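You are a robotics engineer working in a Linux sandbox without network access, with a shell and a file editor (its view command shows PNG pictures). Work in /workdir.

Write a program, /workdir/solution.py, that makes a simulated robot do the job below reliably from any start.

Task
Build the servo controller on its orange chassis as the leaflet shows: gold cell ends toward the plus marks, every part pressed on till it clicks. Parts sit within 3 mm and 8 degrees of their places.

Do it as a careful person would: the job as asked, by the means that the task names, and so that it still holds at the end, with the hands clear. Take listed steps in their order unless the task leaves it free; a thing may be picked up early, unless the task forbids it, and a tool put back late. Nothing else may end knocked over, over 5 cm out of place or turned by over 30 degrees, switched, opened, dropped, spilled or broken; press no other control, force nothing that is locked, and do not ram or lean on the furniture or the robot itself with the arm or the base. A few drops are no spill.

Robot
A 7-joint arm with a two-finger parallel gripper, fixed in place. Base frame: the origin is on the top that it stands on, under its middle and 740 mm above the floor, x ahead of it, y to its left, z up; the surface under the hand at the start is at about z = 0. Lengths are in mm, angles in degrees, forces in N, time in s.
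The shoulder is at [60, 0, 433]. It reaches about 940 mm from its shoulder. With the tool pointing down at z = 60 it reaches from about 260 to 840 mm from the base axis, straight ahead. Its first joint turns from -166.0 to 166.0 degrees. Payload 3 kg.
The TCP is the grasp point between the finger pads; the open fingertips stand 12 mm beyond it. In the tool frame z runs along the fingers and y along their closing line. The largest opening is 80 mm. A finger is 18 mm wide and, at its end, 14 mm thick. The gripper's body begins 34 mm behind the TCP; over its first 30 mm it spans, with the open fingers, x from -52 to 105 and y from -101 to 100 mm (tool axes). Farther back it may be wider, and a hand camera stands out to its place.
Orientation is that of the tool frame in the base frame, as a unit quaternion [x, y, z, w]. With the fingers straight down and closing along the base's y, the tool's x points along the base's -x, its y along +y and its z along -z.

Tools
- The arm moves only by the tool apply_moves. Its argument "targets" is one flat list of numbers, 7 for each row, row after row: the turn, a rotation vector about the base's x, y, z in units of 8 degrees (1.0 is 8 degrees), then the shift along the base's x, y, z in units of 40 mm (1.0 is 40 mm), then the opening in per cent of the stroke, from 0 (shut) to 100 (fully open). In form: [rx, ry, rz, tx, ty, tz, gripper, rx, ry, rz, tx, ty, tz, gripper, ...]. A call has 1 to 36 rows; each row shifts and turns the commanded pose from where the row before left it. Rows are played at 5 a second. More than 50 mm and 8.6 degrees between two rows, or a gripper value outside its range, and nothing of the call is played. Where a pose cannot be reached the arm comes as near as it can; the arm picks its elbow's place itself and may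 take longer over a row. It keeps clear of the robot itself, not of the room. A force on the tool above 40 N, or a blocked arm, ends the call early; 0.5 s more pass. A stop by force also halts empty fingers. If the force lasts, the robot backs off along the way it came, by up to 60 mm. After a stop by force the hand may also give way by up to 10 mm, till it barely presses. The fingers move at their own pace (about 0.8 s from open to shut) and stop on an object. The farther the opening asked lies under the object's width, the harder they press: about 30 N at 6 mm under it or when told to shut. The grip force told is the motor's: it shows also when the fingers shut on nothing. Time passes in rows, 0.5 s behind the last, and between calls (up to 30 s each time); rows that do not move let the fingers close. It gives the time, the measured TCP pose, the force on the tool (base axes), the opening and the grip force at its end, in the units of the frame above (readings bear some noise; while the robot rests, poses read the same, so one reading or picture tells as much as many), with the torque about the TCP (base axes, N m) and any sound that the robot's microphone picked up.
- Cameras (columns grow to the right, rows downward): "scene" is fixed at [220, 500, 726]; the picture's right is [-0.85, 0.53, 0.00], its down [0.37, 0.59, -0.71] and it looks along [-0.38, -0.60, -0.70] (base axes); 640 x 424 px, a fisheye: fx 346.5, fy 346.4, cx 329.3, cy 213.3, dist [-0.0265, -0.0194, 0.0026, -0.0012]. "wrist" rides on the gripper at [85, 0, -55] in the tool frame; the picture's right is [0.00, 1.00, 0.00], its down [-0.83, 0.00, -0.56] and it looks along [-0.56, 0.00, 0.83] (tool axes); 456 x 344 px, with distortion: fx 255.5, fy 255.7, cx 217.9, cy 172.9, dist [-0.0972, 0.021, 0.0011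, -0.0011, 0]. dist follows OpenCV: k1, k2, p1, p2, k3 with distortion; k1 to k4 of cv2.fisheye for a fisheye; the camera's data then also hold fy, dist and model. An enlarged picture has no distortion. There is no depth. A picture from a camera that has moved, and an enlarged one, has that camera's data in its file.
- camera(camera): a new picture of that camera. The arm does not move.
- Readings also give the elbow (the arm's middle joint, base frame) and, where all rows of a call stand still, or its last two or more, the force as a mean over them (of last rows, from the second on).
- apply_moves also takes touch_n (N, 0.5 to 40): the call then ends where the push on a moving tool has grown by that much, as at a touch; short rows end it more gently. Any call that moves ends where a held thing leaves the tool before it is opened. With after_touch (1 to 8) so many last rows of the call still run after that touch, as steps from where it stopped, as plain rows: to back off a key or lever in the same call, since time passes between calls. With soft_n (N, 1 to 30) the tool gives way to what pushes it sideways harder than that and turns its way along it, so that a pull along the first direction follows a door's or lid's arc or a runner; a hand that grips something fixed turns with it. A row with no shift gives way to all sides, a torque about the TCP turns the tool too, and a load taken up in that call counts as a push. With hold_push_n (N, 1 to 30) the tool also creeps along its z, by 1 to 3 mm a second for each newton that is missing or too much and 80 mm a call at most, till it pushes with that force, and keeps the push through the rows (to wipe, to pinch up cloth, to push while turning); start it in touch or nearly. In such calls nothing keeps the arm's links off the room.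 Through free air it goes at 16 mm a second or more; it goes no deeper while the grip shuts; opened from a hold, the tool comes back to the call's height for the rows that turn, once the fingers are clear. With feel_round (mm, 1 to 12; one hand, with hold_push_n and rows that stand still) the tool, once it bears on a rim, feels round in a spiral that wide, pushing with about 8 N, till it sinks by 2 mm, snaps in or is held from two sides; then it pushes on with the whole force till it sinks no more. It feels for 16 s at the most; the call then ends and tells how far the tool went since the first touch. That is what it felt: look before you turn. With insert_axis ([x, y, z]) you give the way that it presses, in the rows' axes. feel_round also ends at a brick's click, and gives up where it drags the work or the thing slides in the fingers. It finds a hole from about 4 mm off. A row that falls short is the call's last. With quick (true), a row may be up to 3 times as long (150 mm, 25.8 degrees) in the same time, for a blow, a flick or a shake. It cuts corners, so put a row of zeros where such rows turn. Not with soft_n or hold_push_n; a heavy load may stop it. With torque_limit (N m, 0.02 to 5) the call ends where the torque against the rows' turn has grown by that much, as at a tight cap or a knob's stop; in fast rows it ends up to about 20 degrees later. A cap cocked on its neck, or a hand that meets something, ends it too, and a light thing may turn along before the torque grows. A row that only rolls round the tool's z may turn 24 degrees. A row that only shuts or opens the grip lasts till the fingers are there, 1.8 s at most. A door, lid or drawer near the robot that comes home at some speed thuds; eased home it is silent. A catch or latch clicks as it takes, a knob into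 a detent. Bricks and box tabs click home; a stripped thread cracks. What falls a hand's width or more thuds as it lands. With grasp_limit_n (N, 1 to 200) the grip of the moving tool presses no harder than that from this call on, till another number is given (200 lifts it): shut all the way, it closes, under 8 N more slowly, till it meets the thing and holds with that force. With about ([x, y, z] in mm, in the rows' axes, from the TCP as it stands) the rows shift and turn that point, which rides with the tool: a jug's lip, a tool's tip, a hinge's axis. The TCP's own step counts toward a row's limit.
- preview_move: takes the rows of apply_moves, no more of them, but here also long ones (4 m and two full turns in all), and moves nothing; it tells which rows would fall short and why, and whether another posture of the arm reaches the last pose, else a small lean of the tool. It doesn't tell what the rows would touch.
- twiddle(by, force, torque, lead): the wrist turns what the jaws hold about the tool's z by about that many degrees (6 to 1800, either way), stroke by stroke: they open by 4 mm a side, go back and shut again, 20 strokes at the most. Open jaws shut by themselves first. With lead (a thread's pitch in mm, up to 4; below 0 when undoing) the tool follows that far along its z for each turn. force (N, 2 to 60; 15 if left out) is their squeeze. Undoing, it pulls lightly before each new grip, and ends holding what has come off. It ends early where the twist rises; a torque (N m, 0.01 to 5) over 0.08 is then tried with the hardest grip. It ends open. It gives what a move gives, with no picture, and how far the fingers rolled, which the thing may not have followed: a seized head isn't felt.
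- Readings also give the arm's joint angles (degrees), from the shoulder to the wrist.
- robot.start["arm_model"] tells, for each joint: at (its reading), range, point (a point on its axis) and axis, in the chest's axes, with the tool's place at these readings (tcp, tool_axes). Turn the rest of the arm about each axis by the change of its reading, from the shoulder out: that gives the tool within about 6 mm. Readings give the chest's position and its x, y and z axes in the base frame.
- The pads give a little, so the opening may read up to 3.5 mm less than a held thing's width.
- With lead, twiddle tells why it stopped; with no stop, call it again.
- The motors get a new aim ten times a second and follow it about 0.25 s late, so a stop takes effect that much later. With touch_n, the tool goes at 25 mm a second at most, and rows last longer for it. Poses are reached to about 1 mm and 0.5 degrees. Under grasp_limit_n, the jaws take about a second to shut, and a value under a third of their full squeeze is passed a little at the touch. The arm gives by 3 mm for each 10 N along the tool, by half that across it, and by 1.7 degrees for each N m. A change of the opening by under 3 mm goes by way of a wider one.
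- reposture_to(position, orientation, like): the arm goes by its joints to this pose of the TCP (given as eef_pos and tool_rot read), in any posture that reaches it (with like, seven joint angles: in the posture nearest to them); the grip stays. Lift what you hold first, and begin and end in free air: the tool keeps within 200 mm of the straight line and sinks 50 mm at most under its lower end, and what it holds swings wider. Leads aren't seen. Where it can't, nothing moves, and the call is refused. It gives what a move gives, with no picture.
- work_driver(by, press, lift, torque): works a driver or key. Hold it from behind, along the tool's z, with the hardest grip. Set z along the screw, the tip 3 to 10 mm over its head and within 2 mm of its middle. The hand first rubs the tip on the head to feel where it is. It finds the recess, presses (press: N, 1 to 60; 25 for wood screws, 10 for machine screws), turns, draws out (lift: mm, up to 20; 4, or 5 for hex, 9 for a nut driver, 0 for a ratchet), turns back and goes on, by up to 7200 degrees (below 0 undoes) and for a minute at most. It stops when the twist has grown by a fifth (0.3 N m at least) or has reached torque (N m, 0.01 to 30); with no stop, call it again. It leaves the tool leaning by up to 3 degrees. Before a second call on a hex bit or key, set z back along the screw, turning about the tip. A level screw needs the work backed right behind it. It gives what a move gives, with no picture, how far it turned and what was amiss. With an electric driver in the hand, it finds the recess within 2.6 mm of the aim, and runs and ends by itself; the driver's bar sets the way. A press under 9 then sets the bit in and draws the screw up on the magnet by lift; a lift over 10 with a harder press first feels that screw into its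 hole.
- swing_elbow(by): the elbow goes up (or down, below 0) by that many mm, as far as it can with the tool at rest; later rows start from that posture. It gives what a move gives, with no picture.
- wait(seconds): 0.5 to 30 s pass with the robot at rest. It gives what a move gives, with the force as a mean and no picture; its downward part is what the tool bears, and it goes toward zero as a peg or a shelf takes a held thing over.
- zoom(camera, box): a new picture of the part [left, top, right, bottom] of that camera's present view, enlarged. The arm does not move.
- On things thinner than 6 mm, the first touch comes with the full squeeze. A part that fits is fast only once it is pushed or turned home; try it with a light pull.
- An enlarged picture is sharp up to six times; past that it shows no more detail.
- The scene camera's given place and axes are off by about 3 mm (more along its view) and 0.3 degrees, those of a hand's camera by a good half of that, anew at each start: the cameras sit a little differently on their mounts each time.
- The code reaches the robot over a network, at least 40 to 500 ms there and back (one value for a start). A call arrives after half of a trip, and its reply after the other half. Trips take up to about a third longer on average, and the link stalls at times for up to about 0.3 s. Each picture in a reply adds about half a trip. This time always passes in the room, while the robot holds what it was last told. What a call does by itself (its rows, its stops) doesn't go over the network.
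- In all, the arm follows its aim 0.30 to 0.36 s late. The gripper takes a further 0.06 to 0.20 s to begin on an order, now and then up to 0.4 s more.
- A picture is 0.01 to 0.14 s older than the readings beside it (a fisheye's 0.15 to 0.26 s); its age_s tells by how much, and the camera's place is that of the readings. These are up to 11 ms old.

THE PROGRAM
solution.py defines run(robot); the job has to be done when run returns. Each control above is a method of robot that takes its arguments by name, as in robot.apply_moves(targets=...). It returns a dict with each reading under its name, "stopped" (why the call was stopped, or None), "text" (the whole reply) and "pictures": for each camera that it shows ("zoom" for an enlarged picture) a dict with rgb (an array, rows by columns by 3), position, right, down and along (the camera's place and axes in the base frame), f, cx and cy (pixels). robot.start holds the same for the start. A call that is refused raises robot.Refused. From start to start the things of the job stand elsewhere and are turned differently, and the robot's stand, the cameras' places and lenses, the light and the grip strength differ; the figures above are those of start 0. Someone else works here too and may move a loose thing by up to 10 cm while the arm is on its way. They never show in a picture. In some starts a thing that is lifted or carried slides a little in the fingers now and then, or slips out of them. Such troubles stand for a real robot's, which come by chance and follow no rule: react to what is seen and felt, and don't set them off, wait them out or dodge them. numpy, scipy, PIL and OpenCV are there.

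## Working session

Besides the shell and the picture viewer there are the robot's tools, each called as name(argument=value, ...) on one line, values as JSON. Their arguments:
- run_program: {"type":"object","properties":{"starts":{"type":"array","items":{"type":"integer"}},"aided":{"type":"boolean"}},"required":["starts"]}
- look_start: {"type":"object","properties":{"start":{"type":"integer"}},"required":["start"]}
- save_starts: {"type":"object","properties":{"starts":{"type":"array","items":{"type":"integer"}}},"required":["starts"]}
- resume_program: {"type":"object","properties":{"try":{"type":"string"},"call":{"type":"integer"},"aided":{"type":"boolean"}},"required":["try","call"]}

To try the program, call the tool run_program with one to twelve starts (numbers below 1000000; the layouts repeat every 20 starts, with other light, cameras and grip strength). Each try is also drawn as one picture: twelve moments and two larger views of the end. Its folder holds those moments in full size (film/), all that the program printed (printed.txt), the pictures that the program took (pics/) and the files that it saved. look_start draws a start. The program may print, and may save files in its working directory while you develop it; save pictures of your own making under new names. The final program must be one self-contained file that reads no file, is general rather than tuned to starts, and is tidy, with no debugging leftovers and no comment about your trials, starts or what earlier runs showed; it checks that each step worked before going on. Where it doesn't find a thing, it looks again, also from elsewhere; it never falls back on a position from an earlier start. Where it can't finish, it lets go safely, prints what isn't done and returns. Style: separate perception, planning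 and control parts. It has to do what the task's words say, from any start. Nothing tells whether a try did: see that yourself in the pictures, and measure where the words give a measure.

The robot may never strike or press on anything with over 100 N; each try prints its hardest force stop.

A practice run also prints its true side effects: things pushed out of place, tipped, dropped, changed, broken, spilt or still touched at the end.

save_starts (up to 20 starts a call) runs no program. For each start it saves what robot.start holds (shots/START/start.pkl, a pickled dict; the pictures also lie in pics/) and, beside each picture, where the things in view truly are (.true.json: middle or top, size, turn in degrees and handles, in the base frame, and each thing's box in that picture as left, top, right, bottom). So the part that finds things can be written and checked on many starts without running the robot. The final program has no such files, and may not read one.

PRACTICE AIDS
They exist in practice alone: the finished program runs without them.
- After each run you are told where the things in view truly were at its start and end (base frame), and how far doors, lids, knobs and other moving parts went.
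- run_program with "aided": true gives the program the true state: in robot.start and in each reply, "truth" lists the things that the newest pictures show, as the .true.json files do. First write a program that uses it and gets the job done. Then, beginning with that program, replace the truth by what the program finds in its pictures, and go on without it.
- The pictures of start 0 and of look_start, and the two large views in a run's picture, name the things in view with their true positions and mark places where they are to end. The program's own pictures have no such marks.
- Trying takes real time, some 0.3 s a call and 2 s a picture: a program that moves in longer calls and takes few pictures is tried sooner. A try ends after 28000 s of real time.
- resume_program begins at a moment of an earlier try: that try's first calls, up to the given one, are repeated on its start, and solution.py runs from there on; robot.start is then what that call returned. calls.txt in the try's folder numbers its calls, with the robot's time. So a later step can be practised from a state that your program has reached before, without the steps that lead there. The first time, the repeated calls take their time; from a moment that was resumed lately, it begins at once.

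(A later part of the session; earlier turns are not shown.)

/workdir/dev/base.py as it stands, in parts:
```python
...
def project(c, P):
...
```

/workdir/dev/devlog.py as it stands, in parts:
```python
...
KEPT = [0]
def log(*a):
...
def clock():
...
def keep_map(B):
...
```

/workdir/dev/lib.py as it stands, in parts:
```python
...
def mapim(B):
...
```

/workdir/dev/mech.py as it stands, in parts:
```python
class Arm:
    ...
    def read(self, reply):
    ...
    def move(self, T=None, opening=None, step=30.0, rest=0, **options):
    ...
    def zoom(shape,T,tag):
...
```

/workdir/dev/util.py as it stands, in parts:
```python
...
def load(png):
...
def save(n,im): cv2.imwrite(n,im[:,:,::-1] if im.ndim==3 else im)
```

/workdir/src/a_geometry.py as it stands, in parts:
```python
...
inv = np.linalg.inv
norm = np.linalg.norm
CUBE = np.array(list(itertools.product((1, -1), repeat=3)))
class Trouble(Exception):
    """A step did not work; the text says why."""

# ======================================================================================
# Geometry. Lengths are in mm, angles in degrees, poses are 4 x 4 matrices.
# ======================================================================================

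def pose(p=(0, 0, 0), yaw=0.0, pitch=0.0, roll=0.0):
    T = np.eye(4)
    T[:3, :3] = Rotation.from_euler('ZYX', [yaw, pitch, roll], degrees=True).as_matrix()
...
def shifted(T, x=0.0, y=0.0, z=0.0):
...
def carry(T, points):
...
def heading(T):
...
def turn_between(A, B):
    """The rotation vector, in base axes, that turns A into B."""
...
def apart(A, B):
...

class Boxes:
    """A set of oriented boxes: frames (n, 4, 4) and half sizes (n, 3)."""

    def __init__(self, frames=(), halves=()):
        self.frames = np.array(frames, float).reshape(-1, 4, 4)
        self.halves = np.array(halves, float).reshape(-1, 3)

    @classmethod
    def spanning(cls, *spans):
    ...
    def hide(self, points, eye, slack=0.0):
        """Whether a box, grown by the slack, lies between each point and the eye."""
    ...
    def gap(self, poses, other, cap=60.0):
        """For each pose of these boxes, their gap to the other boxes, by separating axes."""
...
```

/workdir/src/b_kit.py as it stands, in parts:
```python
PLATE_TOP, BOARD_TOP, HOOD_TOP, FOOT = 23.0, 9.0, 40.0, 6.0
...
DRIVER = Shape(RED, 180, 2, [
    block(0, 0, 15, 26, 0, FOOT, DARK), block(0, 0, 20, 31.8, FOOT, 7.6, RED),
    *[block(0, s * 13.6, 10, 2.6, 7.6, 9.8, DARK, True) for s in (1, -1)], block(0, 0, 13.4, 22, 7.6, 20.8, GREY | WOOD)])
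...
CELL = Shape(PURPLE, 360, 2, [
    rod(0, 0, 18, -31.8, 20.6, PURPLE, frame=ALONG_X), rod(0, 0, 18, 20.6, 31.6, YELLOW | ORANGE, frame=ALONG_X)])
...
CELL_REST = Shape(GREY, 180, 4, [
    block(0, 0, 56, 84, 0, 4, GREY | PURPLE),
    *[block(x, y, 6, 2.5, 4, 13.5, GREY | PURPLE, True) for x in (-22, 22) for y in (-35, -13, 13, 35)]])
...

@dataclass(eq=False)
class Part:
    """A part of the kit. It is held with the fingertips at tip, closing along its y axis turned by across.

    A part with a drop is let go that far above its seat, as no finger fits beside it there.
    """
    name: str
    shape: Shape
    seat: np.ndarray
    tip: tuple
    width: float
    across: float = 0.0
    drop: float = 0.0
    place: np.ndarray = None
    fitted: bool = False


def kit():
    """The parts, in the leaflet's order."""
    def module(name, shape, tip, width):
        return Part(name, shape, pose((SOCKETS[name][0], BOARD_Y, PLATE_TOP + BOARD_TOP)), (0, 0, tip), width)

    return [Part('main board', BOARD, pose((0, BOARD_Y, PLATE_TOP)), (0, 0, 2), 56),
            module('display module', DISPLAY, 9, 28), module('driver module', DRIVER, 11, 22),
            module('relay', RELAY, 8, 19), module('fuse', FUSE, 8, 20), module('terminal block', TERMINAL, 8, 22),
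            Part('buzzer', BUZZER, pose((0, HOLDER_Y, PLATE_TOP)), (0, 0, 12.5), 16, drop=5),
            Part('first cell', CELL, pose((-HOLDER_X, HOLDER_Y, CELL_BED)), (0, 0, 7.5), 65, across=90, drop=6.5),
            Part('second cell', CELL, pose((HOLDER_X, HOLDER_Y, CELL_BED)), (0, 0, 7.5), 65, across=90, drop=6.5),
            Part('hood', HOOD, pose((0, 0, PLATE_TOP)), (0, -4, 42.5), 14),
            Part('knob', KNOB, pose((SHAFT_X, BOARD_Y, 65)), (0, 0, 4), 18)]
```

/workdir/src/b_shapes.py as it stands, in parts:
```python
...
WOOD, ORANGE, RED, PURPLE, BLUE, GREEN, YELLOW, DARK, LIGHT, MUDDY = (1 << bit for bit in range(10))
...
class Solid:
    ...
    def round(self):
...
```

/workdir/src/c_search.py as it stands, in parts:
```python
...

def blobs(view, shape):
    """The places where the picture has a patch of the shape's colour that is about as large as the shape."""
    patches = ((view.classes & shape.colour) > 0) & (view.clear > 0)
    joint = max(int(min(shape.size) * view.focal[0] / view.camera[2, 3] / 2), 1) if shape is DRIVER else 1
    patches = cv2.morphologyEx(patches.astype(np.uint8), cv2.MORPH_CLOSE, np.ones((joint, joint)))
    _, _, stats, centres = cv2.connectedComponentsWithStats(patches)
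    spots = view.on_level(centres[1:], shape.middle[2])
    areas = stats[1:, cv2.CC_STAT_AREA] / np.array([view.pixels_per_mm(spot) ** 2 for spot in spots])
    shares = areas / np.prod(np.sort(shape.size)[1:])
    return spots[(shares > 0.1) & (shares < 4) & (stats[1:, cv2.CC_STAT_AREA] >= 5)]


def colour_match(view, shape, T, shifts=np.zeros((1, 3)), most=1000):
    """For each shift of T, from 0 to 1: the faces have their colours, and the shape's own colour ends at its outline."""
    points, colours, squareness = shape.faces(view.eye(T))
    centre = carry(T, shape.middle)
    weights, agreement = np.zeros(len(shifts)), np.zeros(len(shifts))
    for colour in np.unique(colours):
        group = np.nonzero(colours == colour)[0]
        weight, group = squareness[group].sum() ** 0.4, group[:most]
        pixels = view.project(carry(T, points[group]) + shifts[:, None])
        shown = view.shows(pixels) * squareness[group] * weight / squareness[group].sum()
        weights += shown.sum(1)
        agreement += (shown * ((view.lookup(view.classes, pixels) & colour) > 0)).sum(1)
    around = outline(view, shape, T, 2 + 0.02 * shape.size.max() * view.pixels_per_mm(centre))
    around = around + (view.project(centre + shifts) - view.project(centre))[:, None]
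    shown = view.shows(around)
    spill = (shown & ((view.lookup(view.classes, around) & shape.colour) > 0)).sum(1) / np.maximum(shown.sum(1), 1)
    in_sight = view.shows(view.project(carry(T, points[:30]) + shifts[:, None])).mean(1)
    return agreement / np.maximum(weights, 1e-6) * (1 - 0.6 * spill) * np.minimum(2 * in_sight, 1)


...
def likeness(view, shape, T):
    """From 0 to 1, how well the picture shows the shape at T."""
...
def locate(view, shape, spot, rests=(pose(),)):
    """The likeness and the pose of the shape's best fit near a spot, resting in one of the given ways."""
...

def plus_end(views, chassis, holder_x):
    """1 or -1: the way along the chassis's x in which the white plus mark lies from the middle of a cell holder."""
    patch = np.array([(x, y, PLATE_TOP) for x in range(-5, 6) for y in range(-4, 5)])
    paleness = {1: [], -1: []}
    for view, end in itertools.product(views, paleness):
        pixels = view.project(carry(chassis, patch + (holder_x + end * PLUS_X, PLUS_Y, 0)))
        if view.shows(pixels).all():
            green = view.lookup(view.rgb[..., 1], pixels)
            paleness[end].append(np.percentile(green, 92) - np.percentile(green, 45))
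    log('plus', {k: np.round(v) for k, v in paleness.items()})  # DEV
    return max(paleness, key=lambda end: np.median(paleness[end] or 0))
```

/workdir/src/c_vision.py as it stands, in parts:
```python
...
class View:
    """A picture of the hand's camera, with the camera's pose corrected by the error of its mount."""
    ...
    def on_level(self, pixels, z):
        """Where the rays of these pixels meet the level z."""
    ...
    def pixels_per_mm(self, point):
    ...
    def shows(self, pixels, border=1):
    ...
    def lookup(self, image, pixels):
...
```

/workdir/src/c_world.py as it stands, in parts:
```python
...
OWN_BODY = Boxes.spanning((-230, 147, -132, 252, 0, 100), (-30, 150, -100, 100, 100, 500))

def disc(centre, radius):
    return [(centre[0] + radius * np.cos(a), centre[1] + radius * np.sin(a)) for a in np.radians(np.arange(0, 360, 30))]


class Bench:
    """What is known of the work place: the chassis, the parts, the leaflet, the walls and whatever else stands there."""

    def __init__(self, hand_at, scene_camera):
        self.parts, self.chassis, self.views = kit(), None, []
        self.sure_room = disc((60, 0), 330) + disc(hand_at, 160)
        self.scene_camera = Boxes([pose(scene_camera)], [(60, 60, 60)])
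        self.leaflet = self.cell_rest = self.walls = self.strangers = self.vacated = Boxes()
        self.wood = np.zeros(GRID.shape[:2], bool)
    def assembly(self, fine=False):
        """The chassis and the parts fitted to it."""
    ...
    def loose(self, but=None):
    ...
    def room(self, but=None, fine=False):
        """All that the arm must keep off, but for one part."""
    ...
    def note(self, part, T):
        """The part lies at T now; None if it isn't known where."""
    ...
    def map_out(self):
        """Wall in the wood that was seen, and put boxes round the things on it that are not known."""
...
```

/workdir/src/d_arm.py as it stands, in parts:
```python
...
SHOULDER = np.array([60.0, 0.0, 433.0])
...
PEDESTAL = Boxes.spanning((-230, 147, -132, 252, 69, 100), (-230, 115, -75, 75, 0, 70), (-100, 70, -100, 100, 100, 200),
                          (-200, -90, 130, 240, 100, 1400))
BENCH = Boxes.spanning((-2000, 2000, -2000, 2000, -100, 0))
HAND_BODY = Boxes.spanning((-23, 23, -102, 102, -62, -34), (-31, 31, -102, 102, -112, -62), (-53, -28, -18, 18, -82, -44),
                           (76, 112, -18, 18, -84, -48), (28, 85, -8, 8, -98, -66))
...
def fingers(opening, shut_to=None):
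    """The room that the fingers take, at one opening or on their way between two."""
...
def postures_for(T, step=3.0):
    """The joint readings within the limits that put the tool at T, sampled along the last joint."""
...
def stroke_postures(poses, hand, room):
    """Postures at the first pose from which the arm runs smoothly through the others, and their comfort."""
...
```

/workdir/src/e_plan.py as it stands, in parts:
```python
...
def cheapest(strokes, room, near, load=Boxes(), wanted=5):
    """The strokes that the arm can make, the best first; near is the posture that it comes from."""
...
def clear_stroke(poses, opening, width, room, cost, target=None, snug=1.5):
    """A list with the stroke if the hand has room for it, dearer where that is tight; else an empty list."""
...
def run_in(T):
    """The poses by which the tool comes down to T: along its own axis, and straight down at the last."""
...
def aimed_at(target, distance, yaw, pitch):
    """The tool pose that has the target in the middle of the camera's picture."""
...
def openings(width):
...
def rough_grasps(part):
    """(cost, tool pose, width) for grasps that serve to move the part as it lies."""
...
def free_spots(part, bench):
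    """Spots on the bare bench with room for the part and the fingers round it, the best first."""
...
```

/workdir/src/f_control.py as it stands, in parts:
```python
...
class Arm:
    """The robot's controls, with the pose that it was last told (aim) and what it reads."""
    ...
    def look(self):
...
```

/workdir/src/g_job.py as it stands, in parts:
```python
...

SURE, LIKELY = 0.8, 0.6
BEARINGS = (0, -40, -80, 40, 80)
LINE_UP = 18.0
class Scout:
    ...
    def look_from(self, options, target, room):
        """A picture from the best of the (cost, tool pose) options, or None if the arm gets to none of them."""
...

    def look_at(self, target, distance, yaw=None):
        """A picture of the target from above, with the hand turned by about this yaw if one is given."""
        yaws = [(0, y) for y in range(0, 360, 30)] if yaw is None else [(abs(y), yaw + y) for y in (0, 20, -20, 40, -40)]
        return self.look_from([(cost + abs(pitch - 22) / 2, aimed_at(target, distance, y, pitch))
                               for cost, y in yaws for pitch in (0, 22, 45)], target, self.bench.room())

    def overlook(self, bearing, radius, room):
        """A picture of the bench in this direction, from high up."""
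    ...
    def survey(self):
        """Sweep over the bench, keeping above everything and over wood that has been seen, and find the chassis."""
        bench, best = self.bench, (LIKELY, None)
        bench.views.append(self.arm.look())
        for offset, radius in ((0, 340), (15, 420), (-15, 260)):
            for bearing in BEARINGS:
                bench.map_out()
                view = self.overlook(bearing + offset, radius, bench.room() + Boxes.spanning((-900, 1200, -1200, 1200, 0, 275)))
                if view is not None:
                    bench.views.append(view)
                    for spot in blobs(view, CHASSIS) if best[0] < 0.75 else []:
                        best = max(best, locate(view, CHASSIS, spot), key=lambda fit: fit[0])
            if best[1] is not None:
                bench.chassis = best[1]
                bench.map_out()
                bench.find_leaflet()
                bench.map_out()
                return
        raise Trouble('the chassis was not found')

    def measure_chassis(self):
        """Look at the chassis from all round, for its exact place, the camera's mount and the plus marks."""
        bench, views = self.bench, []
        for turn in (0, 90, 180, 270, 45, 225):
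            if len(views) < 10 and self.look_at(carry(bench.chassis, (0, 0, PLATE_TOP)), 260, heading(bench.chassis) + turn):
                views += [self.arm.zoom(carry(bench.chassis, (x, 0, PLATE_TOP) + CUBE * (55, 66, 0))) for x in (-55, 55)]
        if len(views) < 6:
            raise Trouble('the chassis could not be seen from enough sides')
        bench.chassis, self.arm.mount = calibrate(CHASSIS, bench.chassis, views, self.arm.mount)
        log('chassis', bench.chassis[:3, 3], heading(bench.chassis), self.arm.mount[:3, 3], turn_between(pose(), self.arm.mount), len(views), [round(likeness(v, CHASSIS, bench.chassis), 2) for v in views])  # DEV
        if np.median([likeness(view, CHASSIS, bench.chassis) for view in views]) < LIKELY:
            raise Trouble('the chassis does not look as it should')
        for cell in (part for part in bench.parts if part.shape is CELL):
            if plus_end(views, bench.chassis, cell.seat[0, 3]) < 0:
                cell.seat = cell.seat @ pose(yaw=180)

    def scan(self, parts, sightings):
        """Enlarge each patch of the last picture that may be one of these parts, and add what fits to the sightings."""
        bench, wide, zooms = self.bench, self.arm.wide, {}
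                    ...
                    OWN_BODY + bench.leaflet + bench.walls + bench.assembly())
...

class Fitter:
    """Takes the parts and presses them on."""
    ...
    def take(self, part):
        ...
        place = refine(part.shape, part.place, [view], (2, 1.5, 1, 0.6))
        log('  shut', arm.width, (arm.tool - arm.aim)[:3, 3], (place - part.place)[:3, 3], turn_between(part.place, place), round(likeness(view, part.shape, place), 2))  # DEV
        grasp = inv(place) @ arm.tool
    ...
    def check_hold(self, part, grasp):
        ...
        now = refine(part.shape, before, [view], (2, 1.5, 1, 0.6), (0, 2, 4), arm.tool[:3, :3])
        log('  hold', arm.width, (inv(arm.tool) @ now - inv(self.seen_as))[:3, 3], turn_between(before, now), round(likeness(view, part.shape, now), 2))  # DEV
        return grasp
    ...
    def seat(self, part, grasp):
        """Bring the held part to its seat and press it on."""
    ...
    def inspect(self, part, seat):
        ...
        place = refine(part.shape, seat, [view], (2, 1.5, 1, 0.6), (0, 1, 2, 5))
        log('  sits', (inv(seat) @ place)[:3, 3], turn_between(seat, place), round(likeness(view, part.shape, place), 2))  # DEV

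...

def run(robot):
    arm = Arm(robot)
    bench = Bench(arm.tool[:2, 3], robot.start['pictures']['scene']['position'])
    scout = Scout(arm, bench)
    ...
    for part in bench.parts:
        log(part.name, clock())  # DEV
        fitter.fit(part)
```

View /workdir/dev/m.png

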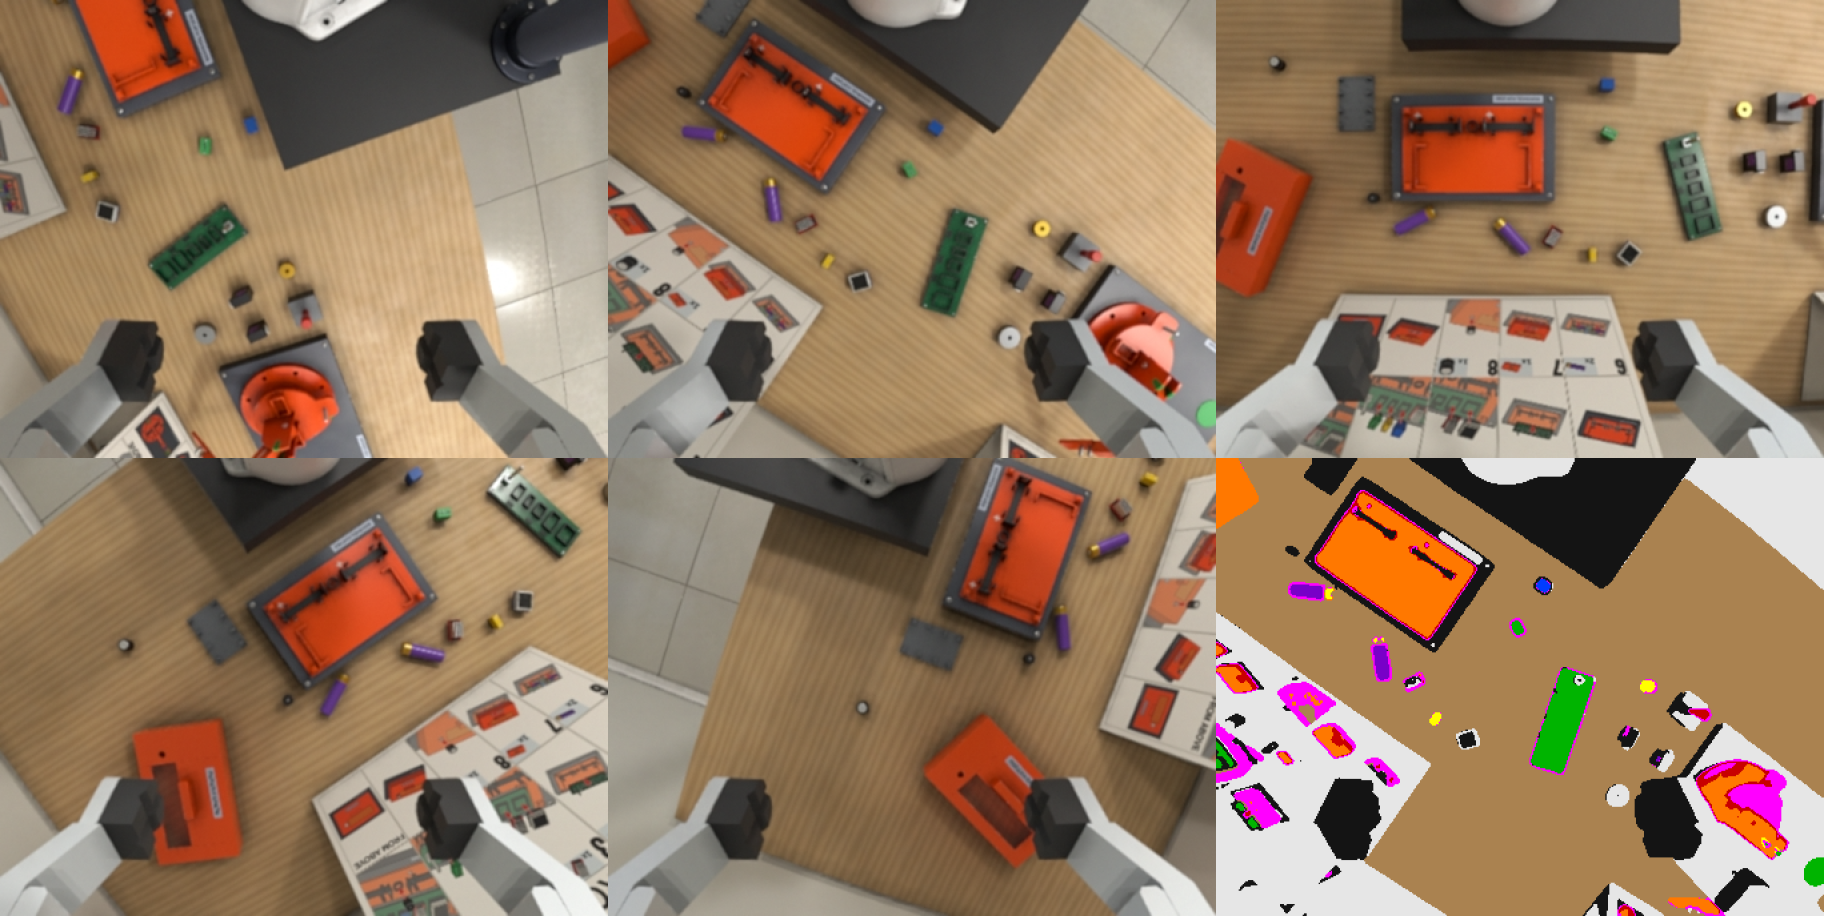

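```bash
cd /workdir; cat runs/014_start0/calls.txt | awk '{printf "%s:%s:%s ", $1,$2,substr($4,1,3)}' | head -c 4500; nproc; uptime; env | grep -i thread
```

```text
1:0.1:cam 2:2.4:rep 3:2.5:cam 4:7.2:rep 5:7.3:cam 6:10.3:rep 7:10.4:cam 8:13.8:rep 9:13.9:cam 10:16.8:rep 11:16.9:cam 12:22.5:rep 13:22.6:cam 14:22.8:zoo 15:23.0:zoo 16:25.1:rep 17:25.1:cam 18:25.4:zoo 19:25.6:zoo 20:27.8:rep 21:29.9:rep 22:31.9:rep 23:32.0:cam 24:32.2:zoo 25:32.4:zoo 26:34.9:rep 27:35.0:cam 28:35.2:zoo 29:35.4:zoo 30:38.5:rep 31:40.5:rep 32:42.5:rep 33:44.5:rep 34:44.6:cam 35:44.8:zoo 36:45.0:zoo 37:48.8:rep 38:48.9:cam 39:49.1:zoo 40:50.1:zoo 41:51.1:zoo 42:51.7:zoo 43:52.2:zoo 44:52.9:zoo 45:53.3:zoo 46:53.6:zoo 47:53.9:zoo 48:54.6:zoo 49:55.1:zoo 50:55.9:zoo 51:56.6:zoo 52:57.2:zoo 53:57.7:zoo 54:58.4:zoo 55:59.0:zoo 56:59.9:zoo 57:60.7:zoo 58:61.4:zoo 59:62.1:zoo 60:62.7:zoo 61:63.6:zoo 62:64.3:zoo 63:65.2:zoo 64:66.0:zoo 65:66.9:zoo 66:67.9:zoo 67:68.8:zoo 68:69.4:zoo 69:70.0:zoo 70:70.4:zoo 71:70.7:zoo 72:71.0:zoo 73:71.9:zoo 74:72.8:zoo 75:73.2:zoo 76:73.8:zoo 77:74.3:zoo 78:74.7:zoo 79:75.4:zoo 80:77.5:zoo 81:80.5:zoo 82:83.0:zoo 83:85.2:rep 84:85.2:cam 85:85.8:zoo 86:87.2:zoo 87:88.4:zoo 88:89.5:zoo 89:90.8:zoo 90:91.8:zoo 91:92.8:zoo 92:93.6:zoo 93:94.8:zoo 94:95.8:zoo 95:96.8:zoo 96:97.9:zoo 97:100.2:zoo 98:102.2:zoo 99:103.0:zoo 100:104.1:zoo 101:105.5:zoo 102:107.0:zoo 103:108.0:zoo 104:109.3:zoo 105:110.7:zoo 106:111.7:zoo 107:112.8:zoo 108:113.8:zoo 109:115.8:zoo 110:116.9:zoo 111:118.3:zoo 112:119.2:zoo 113:120.2:zoo 114:124.6:zoo 115:125.4:zoo 116:126.8:zoo 117:128.4:zoo 118:130.2:zoo 119:130.9:zoo 120:132.6:zoo 121:147.0:rep 122:147.1:cam 123:148.4:zoo 124:149.5:zoo 125:151.3:zoo 126:156.0:zoo 127:160.4:zoo 128:161.5:zoo 129:162.4:zoo 130:164.1:zoo 131:164.9:zoo 132:165.8:zoo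 133:166.7:zoo 134:167.9:zoo 135:169.2:zoo 136:170.0:zoo 137:171.3:zoo 138:173.9:zoo 139:205.6:rep 140:205.7:cam 141:207.0:zoo 142:215.6:zoo 143:218.0:zoo 144:219.7:zoo 145:220.8:zoo 146:223.3:zoo 147:255.7:rep 148:255.8:cam 149:265.1:zoo 150:277.6:app 151:279.6:rep 152:281.5:rep 153:282.4:app 154:282.5:cam 155:282.7:zoo 156:285.8:app 157:285.9:cam 158:286.1:zoo 159:287.9:app 160:289.4:app 161:291.1:app 162:291.2:cam 163:291.4:zoo 164:292.7:app 165:294.0:app 166:296.3:rep 167:298.5:rep 168:298.6:cam 169:298.8:zoo 170:301.9:app 171:302.0:cam 172:302.3:zoo 173:305.7:app 174:306.8:app 175:308.7:app 176:310.0:app 177:311.3:app 178:311.4:cam 179:311.6:zoo 180:313.3:app 181:316.2:rep 182:318.1:rep 183:319.1:app 184:319.1:cam 185:319.4:zoo 186:322.4:app 187:322.4:cam 188:322.6:zoo 189:323.9:app 190:325.2:rep 191:326.1:app 192:326.2:cam 193:326.3:zoo 194:328.4:rep 195:328.5:cam 196:328.7:zoo 197:329.3:zoo 198:329.9:zoo 199:330.6:zoo 200:331.2:zoo 201:331.8:zoo 202:332.4:zoo 203:335.2:rep 204:337.5:rep 205:339.7:rep 206:339.8:cam 207:340.0:zoo 208:340.7:zoo 209:341.3:zoo 210:342.1:zoo 211:342.6:zoo 212:343.5:zoo 213:344.3:zoo 214:349.6:rep 215:351.1:app 216:351.2:cam 217:351.4:zoo 218:354.4:app 219:354.5:cam 220:354.7:zoo 221:356.4:app 222:357.9:app 223:359.6:app 224:359.7:cam 225:360.0:zoo 226:361.2:app 227:362.5:app 228:363.9:rep 229:364.0:cam 230:364.1:zoo 231:367.5:app 232:370.2:app 233:371.7:app 234:372.6:app 235:373.9:app 236:377.5:rep 237:379.0:app 238:379.1:cam 239:379.3:zoo 240:382.3:app 241:382.4:cam 242:382.6:zoo 243:384.4:app 244:385.9:app 245:387.6:app 246:387.6:cam 247:387.8:zoo 248:389.1:app 249:390.4:app 250:392.7:rep 251:394.9:rep 252:395.0:cam 253:395.2:zoo 254:398.4:app 255:398.4:cam 256:398.7:zoo 257:402.1:app 258:403.2:app 259:405.0:app 260:406.3:app 261:407.6:app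 262:407.6:cam 263:407.9:zoo 264:410.4:rep 265:412.7:rep 266:412.8:cam 267:414.4:rep 268:414.5:cam 269:416.4:rep 270:416.5:cam 271:416.7:zoo 2
 16:46:29 up 3 min,  0 users,  load average: 0.10, 0.06, 0.02
```

```bash
cd /workdir && cp -r src src_bak1 && python - <<'EOF'
import re
p='src/c_search.py'; s=open(p).read()
old=s[s.index('def blobs('):s.index('def colour_match(')]
new='''def blobs(view, shape, colour=None):
    """The places where the picture has a patch, of the shape's colour or the given one, about as large as the shape."""
    patches = ((view.classes & (colour or shape.colour)) > 0) & (view.clear > 0)
    joint = max(int(min(shape.size) * view.focal[0] / view.camera[2, 3] / 2), 1) if shape is DRIVER else 1
    patches = cv2.morphologyEx(patches.astype(np.uint8), cv2.MORPH_CLOSE, np.ones((joint, joint)))
    _, _, stats, centres = cv2.connectedComponentsWithStats(patches)
    spots = view.on_level(centres[1:], shape.middle[2])
    areas = stats[1:, cv2.CC_STAT_AREA] / np.array([view.pixels_per_mm(spot) ** 2 for spot in spots])
    shares = areas / np.prod(np.sort(shape.size)[1:])
    return spots[(shares > (0.04 if shape is DRIVER else 0.15)) & (shares < 4) & (stats[1:, cv2.CC_STAT_AREA] >= 5)]


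def on_wood(view, shape, spot):
    """Whether the picture shows the bench's wood round a shape at this spot."""
    rings = np.array([disc(spot, shape.size.max() / 2 + gap) for gap in (14, 30)]).reshape(-1, 2)
    pixels = view.project(np.c_[rings, np.zeros(len(rings))])
    return ((view.lookup(view.classes, pixels) & WOOD) > 0)[view.shows(pixels)].sum() >= 7


'''
s=s.replace(old,new)
old=s[s.index('@dataclass\nclass Sighting'):s.index('def plus_end')]
new='''@dataclass(eq=False)
class Sighting:
    score: float
    shape: Shape
    place: np.ndarray

    def clashes(self, other):
        """Whether both cannot be true, as one lies within the other. A cell may lie on its rest."""
        return ({self.shape, other.shape} != {CELL, CELL_REST} and apart(self.place, other.place) < 250
                and self.shape.bounds.gap(self.place, other.shape.bounds.at(other.place))[0] < -5)


class Search:
    """Collects, picture by picture, sightings of some parts among things that are known."""

    def __init__(self, parts, known):
        self.parts, self.known, self.sightings, self.tried = parts, known, [], []

    def leads(self, view):
        """(shape, spot) for each patch of a wide picture that deserves a closer look."""
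        for shape in sorted({part.shape for part in self.parts}, key=lambda shape: -shape.size.prod()):
            for spot in [*blobs(view, shape), *blobs(view, shape, ~WOOD)]:
                sure = [s for s in self.sightings if s.score > (LIKELY if s.shape.size.max() > 100 else SURE)]
                taken = sum((s.shape.bounds.at(s.place) for s in sure if {s.shape, shape} != {CELL, CELL_REST}), self.known)
                if (sum(s.shape is shape and s.score > SURE for s in sure) < sum(part.shape is shape for part in self.parts)
                        and norm(spot - SHOULDER) < 950 and on_wood(view, shape, spot)
                        and not taken.hide(spot, view.camera[:3, 3], -2)[0]
                        and not any(tried is shape and norm(spot - at) < 0.4 * shape.size.max() and (seen is view or score < 0.4)
                                    for tried, at, seen, score in self.tried)):
                    self.tried.append([shape, spot, view, 0.0])
                    yield shape, spot

    def judge(self, view, shape, spot):
        """Follow up the last lead in an enlarged picture."""
        patches = [at for at in blobs(view, shape) if norm(at - spot) < 0.7 * shape.size.max()]
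        score, place = locate(view, shape, np.mean(patches, axis=0)) if patches else (0.0, None)
        self.tried[-1][3] = score
        if score > 0.4:
            new = Sighting(score, shape, place)
            if not any(old.score >= score and old.clashes(new) for old in self.sightings):
                self.sightings = [old for old in self.sightings if not old.clashes(new)] + [new]

    def best(self, least):
        """Pairs of a part and the best sighting of its shape that scores at least this much."""
        left = sorted((s for s in self.sightings if s.score >= least), key=lambda sighting: -sighting.score)
        for part in self.parts:
            sighting = next((s for s in left if s.shape is part.shape), None)
            if sighting is not None:
                left.remove(sighting)
                yield part, sighting


'''
s=s.replace(old,new)
s=s.replace('''# ======================================================================================

def blobs(''','''# ======================================================================================

SURE, LIKELY = 0.78, 0.6


def blobs(''')
open(p,'w').write(s)

p='src/c_world.py'; s=open(p).read()
d=s[s.index('def disc('):s.index('class Bench')]
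s=s.replace(d,''); open(p,'w').write(s)
p='src/a_geometry.py'; s=open(p).read()
s=s.replace('class Boxes:',d+'class Boxes:'); open(p,'w').write(s)

p='src/g_job.py'; s=open(p).read()
s=s.replace("SURE, LIKELY = 0.8, 0.6\n","")
old=s[s.index('    def scan('):s.index('class Fitter')]
new='''    def search_for(self, parts):
        bench = self.bench
        return Search(parts, OWN_BODY + bench.leaflet + bench.walls + bench.assembly() + bench.loose())

    def scan(self, search):
        """Enlarge each patch of the last picture that may be one of the parts searched for."""
        zooms = []
        for shape, spot in search.leads(self.arm.wide):
            span = max(0.7 * shape.size.max(), 30)
            view = next((view for at, size, view in zooms if size == span and norm((at - spot)[:2]) < 0.35 * span), None)
            if view is None:
                view = self.arm.zoom(spot + CUBE * (span, span, 10))
                zooms.append((spot, span, view))
            search.judge(view, shape, spot)

    def take_stock(self):
        """Find the loose parts and the cell rest."""
        bench, rest = self.bench, Part('cell rest', CELL_REST, None, None, None)
        search = self.search_for(bench.parts + [rest])
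        for bearing in (0, -35, -70, 35, 70):
            view = self.overlook(bearing, 330, bench.room())
            if view is not None:
                bench.views.append(view)
                self.scan(search)
        for thing, sighting in search.best(LIKELY):
            thing.place = sighting.place
            log('found', thing.name, round(sighting.score, 2), thing.place[:2, 3], round(heading(thing.place)), truth(thing, thing.place))  # DEV
        if rest.place is not None:
            bench.cell_rest = CELL_REST.bounds.at(rest.place)
        bench.map_out()
        keep_map(bench)  # DEV

    def seek(self, part, near=None):
        """Find a part anew: round a spot if one is given, then all over the bench, then at whatever looked a bit like it."""
        bench = self.bench
        bench.note(part, None)
        search = self.search_for([part])

        def looks():
            if near is not None:
                yield self.look_at(np.array([*near[:2], 0]), 330)
                yield self.look_at(np.array([*near[:2], 0]), 400, heading(self.arm.tool) + 270)
            for bearing, radius in itertools.product((-90, -45, 0, 45, 90), (260, 480)):
                yield self.overlook(bearing, radius, bench.room())
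            for hint in sorted(search.sightings, key=lambda sighting: -sighting.score)[:5]:
                yield self.look_at(hint.place[:3, 3], 230)

        for _ in filter(None, looks()):
            self.scan(search)
            log('  seek', part.name, [(round(s.score, 2), s.place[:3, 3]) for s in search.sightings])  # DEV
            for _, sighting in search.best(0.68):
                bench.note(part, sighting.place)
                bench.map_out()
                return
        raise Trouble('it was not found')


'''
s=s.replace(old,new)
s=s.replace('''    def look_at(self, target, distance, yaw=None):
        """A picture of the target from above, with the hand turned by about this yaw if one is given."""
        yaws = [(0, y) for y in range(0, 360, 30)] if yaw is None else [(abs(y), yaw + y) for y in (0, 20, -20, 40, -40)]
        return self.look_from([(cost + abs(pitch - 22) / 2, aimed_at(target, distance, y, pitch))
                               for cost, y in yaws for pitch in (0, 22, 45)], target, self.bench.room())
''','''    def look_at(self, target, distance, yaw=None, lean=22):
        """A picture of the target from above, with the hand leaning by about this much, and turned by the yaw if given."""
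        yaws = [(0, y) for y in range(0, 360, 30)] if yaw is None else [(abs(y), yaw + y) for y in (0, 20, -20, 40, -40)]
        return self.look_from([(cost + abs(pitch - lean), aimed_at(target, distance, y, pitch))
                               for cost, y in yaws for pitch in (0, 22, 40)], target, self.bench.room())
''')
s=s.replace('''        for turn in (0, 90, 180, 270, 45, 225):
            if len(views) < 10 and self.look_at(carry(bench.chassis, (0, 0, PLATE_TOP)), 260, heading(bench.chassis) + turn):''','''        for turn, lean in ((0, 0), (90, 40), (180, 0), (270, 22), (45, 40), (225, 0), (135, 22)):
            if len(views) < 10 and self.look_at(carry(bench.chassis, (0, 0, PLATE_TOP)), 260, heading(bench.chassis) + turn, lean):''')
s=s.replace('''        bench.views.append(self.arm.look())
        for offset''','''        self.arm.move(shifted(self.arm.aim, z=max(330 - self.arm.aim[2, 3], 0)))
        bench.views.append(self.arm.look())
        for offset''')
s=s.replace("round(likeness(view, part.shape, now), 2))  # DEV","round(likeness(view, part.shape, now), 2), truth(part, arm.tool @ inv(grasp), arm.tool))  # DEV")
s=s.replace("turn_between(part.place, place), round(likeness(view, part.shape, place), 2))  # DEV","turn_between(part.place, place), round(likeness(view, part.shape, place), 2), truth(part, place, arm.tool))  # DEV")
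s=s.replace("turn_between(seat, place), round(likeness(view, part.shape, place), 2))  # DEV","turn_between(seat, place), round(likeness(view, part.shape, place), 2), truth(part, seat))  # DEV")
s=s.replace('''        log(part.name, clock())  # DEV
''','''        checkpoint(part, arm, bench)  # DEV
''')
s=s.replace('''def run(robot):
''','''def run(robot):
    robot = Watched(robot)  # DEV
''')
open(p,'w').write(s)
p='src/b_kit.py'; s=open(p).read()
s=s.replace("PLATE_TOP + BOARD_TOP))","PLATE_TOP + BOARD_TOP + 1))")
open(p,'w').write(s)
EOF
cat >> dev/devlog.py <<'EOF'
import pickle
W = [None]
class Watched:
    def __init__(self, robot, calls=0):
        self.r, self.calls, self.truth = robot, calls, None
        self.start, self.Refused = robot.start, robot.Refused
        W[0] = self
    def __getattr__(self, name):
        def call(**k):
            self.calls += 1
            reply = getattr(self.r, name)(**k)
            if reply.get('truth') and name == 'camera': self.truth = reply['truth']
            return reply
        return call
def truth(part, T, axes=None):
    t = W[0].truth
    if not t: return ''
    t = t['things'] if isinstance(t, dict) else t
    name = {'hood': 'controller hood', 'first cell': 'lithium cell', 'second cell': 'lithium cell'}.get(part.name, part.name)
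    c = carry(T, part.shape.middle)
    t = sorted([x for x in t if x['name'] == name], key=lambda x: norm(np.array(x['centre']) - c))
    if not t: return 'T?'
    d = np.array(t[0]['centre']) - c
    if axes is not None: d = d @ axes[:3, :3]
    per = part.shape.period or 1e-9
    return f"T{d} yaw {(t[0]['yaw'] - heading(T) + per / 2) % per - per / 2:.1f} tilt {t[0].get('tilt')}"
def plain(x):
    if isinstance(x, Boxes): return ('B', x.frames, x.halves)
    if isinstance(x, View): return ('V', {**vars(x), 'blurs': {}})
    if isinstance(x, Part): return ('P', {k: v for k, v in vars(x).items() if k != 'shape'})
    if isinstance(x, list): return ('L', [plain(i) for i in x])
    return ('X', x)
def unplain(x):
    if x[0] == 'B': return Boxes(x[1], x[2])
    if x[0] == 'V':
        v = View.__new__(View); v.__dict__.update(x[1]); return v
    if x[0] == 'P':
        p = next(p for p in kit() if p.name == x[1]['name'])
        p.place, p.fitted = x[1]['place'], x[1]['fitted']
        p.seat[:3, :3] = x[1]['seat'][:3, :3]
        return p
    if x[0] == 'L': return [unplain(i) for i in x[1]]
    return x[1]
def checkpoint(part, arm, bench):
    log(f'== {part.name}  cpu {clock()} call {W[0].calls}')
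    pickle.dump({'bench': {k: plain(v) for k, v in vars(bench).items()}, 'mount': arm.mount, 'aim': arm.aim, 'opening': arm.opening, 'kept': KEPT[0]},
                open(f'c{W[0].calls}.pkl', 'wb'))
def restore(robot, folder, call):
    d = pickle.load(open(f'/workdir/runs/{folder}/c{call}.pkl', 'rb'))
    robot = Watched(robot, call)
    arm = Arm(robot); arm.mount, arm.aim, arm.opening = d['mount'], d['aim'], d['opening']; KEPT[0] = d['kept']
    bench = Bench((0, 0), (0, 0, 0)); bench.__dict__.update({k: unplain(v) for k, v in d['bench'].items()})
    return arm, bench
EOF
./build.sh
```

```text
(no output)
```

run_program(starts=[0], aided=true)

```text
start 0: the program crashed; ended at 173 s after 175 calls; force stops 0; side effects: none; picture: runs/015_start0/film.png
truly, at the start (base frame, mm): main board middle [319.0, 287.0, 26.0], turned -163.0 degrees; display module middle [423.0, 185.0, 9.0], turned 52.0 degrees; driver module middle [398.0, 69.0, 11.0], turned -120.0 degrees; relay middle [172.0, 147.0, 11.0], turned -2.0 degrees; fuse middle [424.0, 128.0, 10.0], turned 91.0 degrees; terminal block middle [243.0, 151.0, 10.0], turned 152.0 degrees; lithium cell middle [397.0, 7.0, 9.0], turned -137.0 degrees; lithium cell middle [374.0, -137.0, 9.0], turned 117.0 degrees; controller hood middle [369.0, -402.0, 29.0], turned 153.0 degrees; servo controller leaflet middle [586.0, -50.0, 133.0], turned -90.0 degrees; cell rest middle [195.0, -230.0, 7.0], turned -90.0 degrees
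truly, at the end (base frame, mm): main board middle [294.0, -50.0, 49.0], turned -90.0 degrees; display module middle [294.0, 10.0, 42.0], turned 90.0 degrees; driver module middle [294.0, -21.0, 43.0], turned -90.0 degrees; relay middle [172.0, 147.0, 11.0], turned -2.0 degrees; fuse middle [424.0, 128.0, 10.0], turned 91.0 degrees; terminal block middle [243.0, 151.0, 10.0], turned 152.0 degrees; lithium cell middle [397.0, 7.0, 9.0], turned -137.0 degrees; lithium cell middle [374.0, -137.0, 9.0], turned 117.0 degrees; controller hood middle [369.0, -402.0, 29.0], turned 153.0 degrees; cell rest middle [195.0, -230.0, 7.0], turned -90.0 degrees; servo controller leaflet middle [586.0, -50.0, 133.0], turned -90.0 degrees; thumb nut middle [200.0, 365.0, 7.0], turned -90.0 degrees; joint servo middle [282.0, 380.0, 16.0], turned 96.0 degrees
truly, parts that move: lower arm link turns from -20 (shut) to 40 (open) degrees: 25 at the start, 25 to 25 on the way, 25 at the end; forearm link turns from -30 (shut) to 45 (open) degrees: 25 at the start, 25 to 25 on the way, 25 at the end; arm turret turns from -135 (shut) to 45 (open) degrees: -90 at the start, -90 to -90 on the way, -90 at the end
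ed in row 12: the force on the tool changed by as much as was asked; the commanded po
[72]   touch [-0.4 -0.1  1. ] [-0.9 -0.5 -1.1] False
[72]     snap None
[72]   push [-0.8  0.1  0.7] [-1.3  0.2  2. ] True
[74]   sits [0.1 0.1 0.5] [ 0.  0. -0.] 0.73 T[-0.7 -0.6  1.1] yaw 0.1 tilt 0
[74] == display module  cpu 15 call 117
[76]  hover 0.9 40 43 [ -13.   34.   21.  141. -109.    3. -118.]
[76]   off [-0.8 -0.1  0. ] [ 0.   0.  -0.1]
[78]   z [ 0.  -0.3 -0.7] 0.84
[80]   shut 27.3 [-0.4  0.2  0.2] [0.3 0.1 0. ] [0.  0.  0.2] 0.83 T[-0.5 -0.5 -0.8] yaw 0.5 tilt 0
[80]  seat 5 [ -35.   22.   10.  157. -132.  -10. -163.]
[82]   hold 27.3 [-2.6 -0.   1.4] [-0.3  0.   0. ] 0.78 T[-1.2 -0.3 -0.8] yaw 0.4 tilt 0
[84]   hold 27.3 [-0.4  0.   0.4] [ 0.4 -0.  -0. ] 0.85 T[-0.4 -0.2 -0.7] yaw 0.4 tilt 0
[84]     snap None
[84]   touch [-0.1  0.5  0.5] [2.6 1.3 0.5] True
[84]     pop None
[86]   sits [0.2 0.1 0.3] [ 0.   0.  -0.1] 0.87 T[-0.8 -0.6  1.2] yaw 0.1 tilt 0
[86] == driver module  cpu 17 call 147
[88]  hover 0.78 15 37 [ -27.   27.   22.  152.  -76.   10. -170.]
[88]   off [0.1 0.4 0. ] [0.  0.  0.1]
[90]   z [-0.5 -0.7 -0.8] 0.81
[92]   shut 21.4 [-0.3  0.2  0.4] [ 0.4 -0.1  0. ] [ 0.  0. -0.] 0.7 T[-1.7 -0.8 -0.6] yaw 0.1 tilt 0
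[92]  seat 7 [   2.   17.  -23.  160. -124.   -8. -166.]
[94]   hold 21.4 [-0.1  0.   0.9] [ 3.3  0.  -0. ] 0.72 T[-1.  -0.6 -0.2] yaw 0.1 tilt 0
[96]   hold 21.4 [ 0.5 -0.  -0.9] [ 0.1 -0.  -0. ] 0.68 T[-1.1 -1.2 -0.1] yaw 0.2 tilt 0
[96]     snap stopped in row 12: the force on the tool changed by as much as was asked; the commanded po
[96]   touch [0.3 0.5 0.3] [-0.4  1.3 -4.3] True
[98]   sits [-0.2 -0.2  0. ] [ 0.   0.  -0.2] 0.61 T[-0.7 -0.6  0.2] yaw 0.1 tilt 0
[98] == relay  cpu 18 call 175
The relay: there is no room to take it
Traceback (most recent call last):
  File "solution.py", line 1478, in run
    fitter.fit(part)
    ~~~~~~~~~~^^^^^^
  File "solution.py", line 1338, in fit
    self.fetch(part)
    ~~~~~~~~~~^^^^^^
  File "solution.py", line 1409, in fetch
    pick, put = plan_fetch(part, bench, arm.posture)
                ~~~~~~~~~~^^^^^^^^^^^^^^^^^^^^^^^^^^
  File "solution.py", line 1103, in plan_fetch
    raise Trouble('there is no room to take it')
<run_path>.Trouble: there is no room to take it
```

```bash
cd /workdir; head -32 runs/015_start0/printed.txt; cat > dev/t7.py <<'EOF'
from lib import *
import pickle
exec(open('/workdir/dev/devlog.py').read().split('import pickle\nW')[1].join(['W','']))
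def state(folder,call):
    d = pickle.load(open(f'/workdir/runs/{folder}/c{call}.pkl', 'rb'))
    bench = Bench((0, 0), (0, 0, 0)); bench.__dict__.update({k: unplain(v) for k, v in d['bench'].items()})
    return bench,d
if __name__=='__main__':
    B,d=state('015_start0',175)
    part=B.parts[3]; near=postures_for(d['aim'])[0]
    save('m.png',cv2.resize(mapim(B),None,fx=1.5,fy=1.5))
    room=B.room(part,fine=True)
    st=[s for c,T,w in rough_grasps(part) for e,o in openings(w) for s in clear_stroke(run_in(T),o,.6*w,room,c+e)]
    print(len(st),len(cheapest(st,room,near)),free_spots(part,B))
    for c,T,w in rough_grasps(part):
        P=np.array(run_in(T)); g=(HAND_BODY+fingers(w+8)).gap(P,PEDESTAL,60).min()
        if g>0: print(round(heading(T)),round(np.degrees(np.arccos(-T[2,2]))),round(g),round(HAND_BODY.gap(P,room+BENCH,20).min()),round(fingers(w+8).gap(P,room,20).min()),len(stroke_postures(P,HAND_BODY,room)[0]),len(postures_for(T)))
EOF
cd dev; python t7.py
```

```text
[21] chassis [270.7 -49.4  -0.6] -90.12845133287433 [0.4 0.7 0.8] [-0. -0.  0.] 10 [0.8, 0.81, 0.83, 0.82, 0.65, 0.73, 0.7, 0.77, 0.74, 0.73]
[21] plus {1: array([127., 118., 112.,  65., 113., 109.]), -1: array([ 6.,  7.,  6., 91., 10.])}
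[21] plus {1: array([84., 88., 95., 96., 95.]), -1: array([8., 7., 6., 5., 9., 5., 5.])}
[62] found main board 0.65 [320.7 288. ] -163 T[-1.7 -1.   0.5] yaw 0.3 tilt 0
[62] found display module 0.82 [424.  185.2] 52 T[-1.  -0.2  0.6] yaw 0.4 tilt 0
[62] found driver module 0.83 [399.2  68.9] 60 T[-1.2  0.1  0.6] yaw 0.2 tilt 0
[62] found relay 0.81 [173.6 148. ] -1 T[-1.6 -1.   0.5] yaw -0.5 tilt 0
[62] found fuse 0.92 [424.8 128.5] 89 T[-0.8 -0.5  0.5] yaw 1.7 tilt 0
[62] found terminal block 0.81 [244.6 151.3] 152 T[-1.6 -0.3  0.3] yaw 0.1 tilt 0
[62] found buzzer 0.9 [ 340.3 -199.3] 9 T?
[62] found first cell 0.93 [398.2   7.9] -137 T[-1.2 -1.   0. ] yaw -0.1 tilt 0
[62] found second cell 0.87 [ 374.3 -136.8] 117 T[-0.4 -0.1  0. ] yaw 0.5 tilt 0
[62] found hood 0.91 [ 368.8 -401.8] 153 T[ 0.2 -0.2  0. ] yaw -0.2 tilt 0
[62] found knob 0.87 [ 130.9 -353.2] -1 T?
[62] found cell rest 0.93 [ 195.7 -228.7] 90 T?
[62] == main board  cpu 14 call 86
[64]  hover 0.77 44 71 [  40.   27.    2.  152.  -27.    2. -128.]
[64]   off [-0.7 -0.4  0. ] [0.  0.  0.1]
[66]   z [-0.3 -0.2 -0.8] 0.81
[68]   shut 55.4 [-0.3 -0.   0. ] [-0.1  0.1  0. ] [ 0.   0.  -0.1] 0.78 T[-1.   0.3 -0.5] yaw 0.3 tilt 0
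[68]  seat 21 [ -24.   20.   -5.  158. -124.   -2. -174.]
[70]   hold 55.4 [ 0.3  0.  -1. ] [ 0.2 -0.   0. ] 0.63 T[-1.   0.5 -0.8] yaw 0.4 tilt 0
[72]   hold 55.4 [-0.1 -0.   0.2] [-1.5  0.  -0. ] 0.49 T[-1.2  0.2 -1.1] yaw 0.4 tilt 0
[72]     None stopped in row 12: the force on the tool changed by as much as was asked; the commanded po
[72]   touch [-0.4 -0.1  1. ] [-0.9 -0.5 -1.1] False
[72]     snap None
[72]   push [-0.8  0.1  0.7] [-1.3  0.2  2. ] True
[74]   sits [0.1 0.1 0.5] [ 0.  0. -0.] 0.73 T[-0.7 -0.6  1.1] yaw 0.1 tilt 0
[74] == display module  cpu 15 call 117
[76]  hover 0.9 40 43 [ -13.   34.   21.  141. -109.    3. -118.]
[76]   off [-0.8 -0.1  0. ] [ 0.   0.  -0.1]
[78]   z [ 0.  -0.3 -0.7] 0.84
0 0 [array([332., 176.,   0.]), array([ 44., 392.,   0.]), array([356., 248.,   0.]), array([ 44., 464.,   0.]), array([428., 248.,   0.])]
179 40 10 3 20 51 64
-166 40 8 3 20 48 49
164 40 8 5 20 48 87
```

```bash
cd /workdir; grep -l preview runs/*/solution.py dev/*.py; for r in runs/00[2-9]* runs/01[0-3]*; do echo $r $(wc -l < $r/printed.txt); done; grep -il "short\|itself" runs/*/printed.txt; grep -ih "itself" runs/*/printed.txt | cut -c1-330 | head -20
```

```text
runs/005_start0/solution.py
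runs/008_start0/solution.py
runs/002_start1
runs/003_start0 30
runs/004_start0 13
runs/005_start0 16
runs/006_start0 5
runs/007_start11 4
runs/008_start0 30
runs/009_start0 5
runs/010_start0 0
runs/010_start3 1
runs/011_start0 1
runs/011_start14 2
runs/011_start15 0
runs/011_start18 1
runs/011_start6 3
runs/011_start7 0
runs/011_start9 0
runs/012_start0 50
runs/013_start0 21
runs/005_start0/printed.txt
runs/008_start0/printed.txtbash: runs/002_start1/printed.txt: No such file or directory
```

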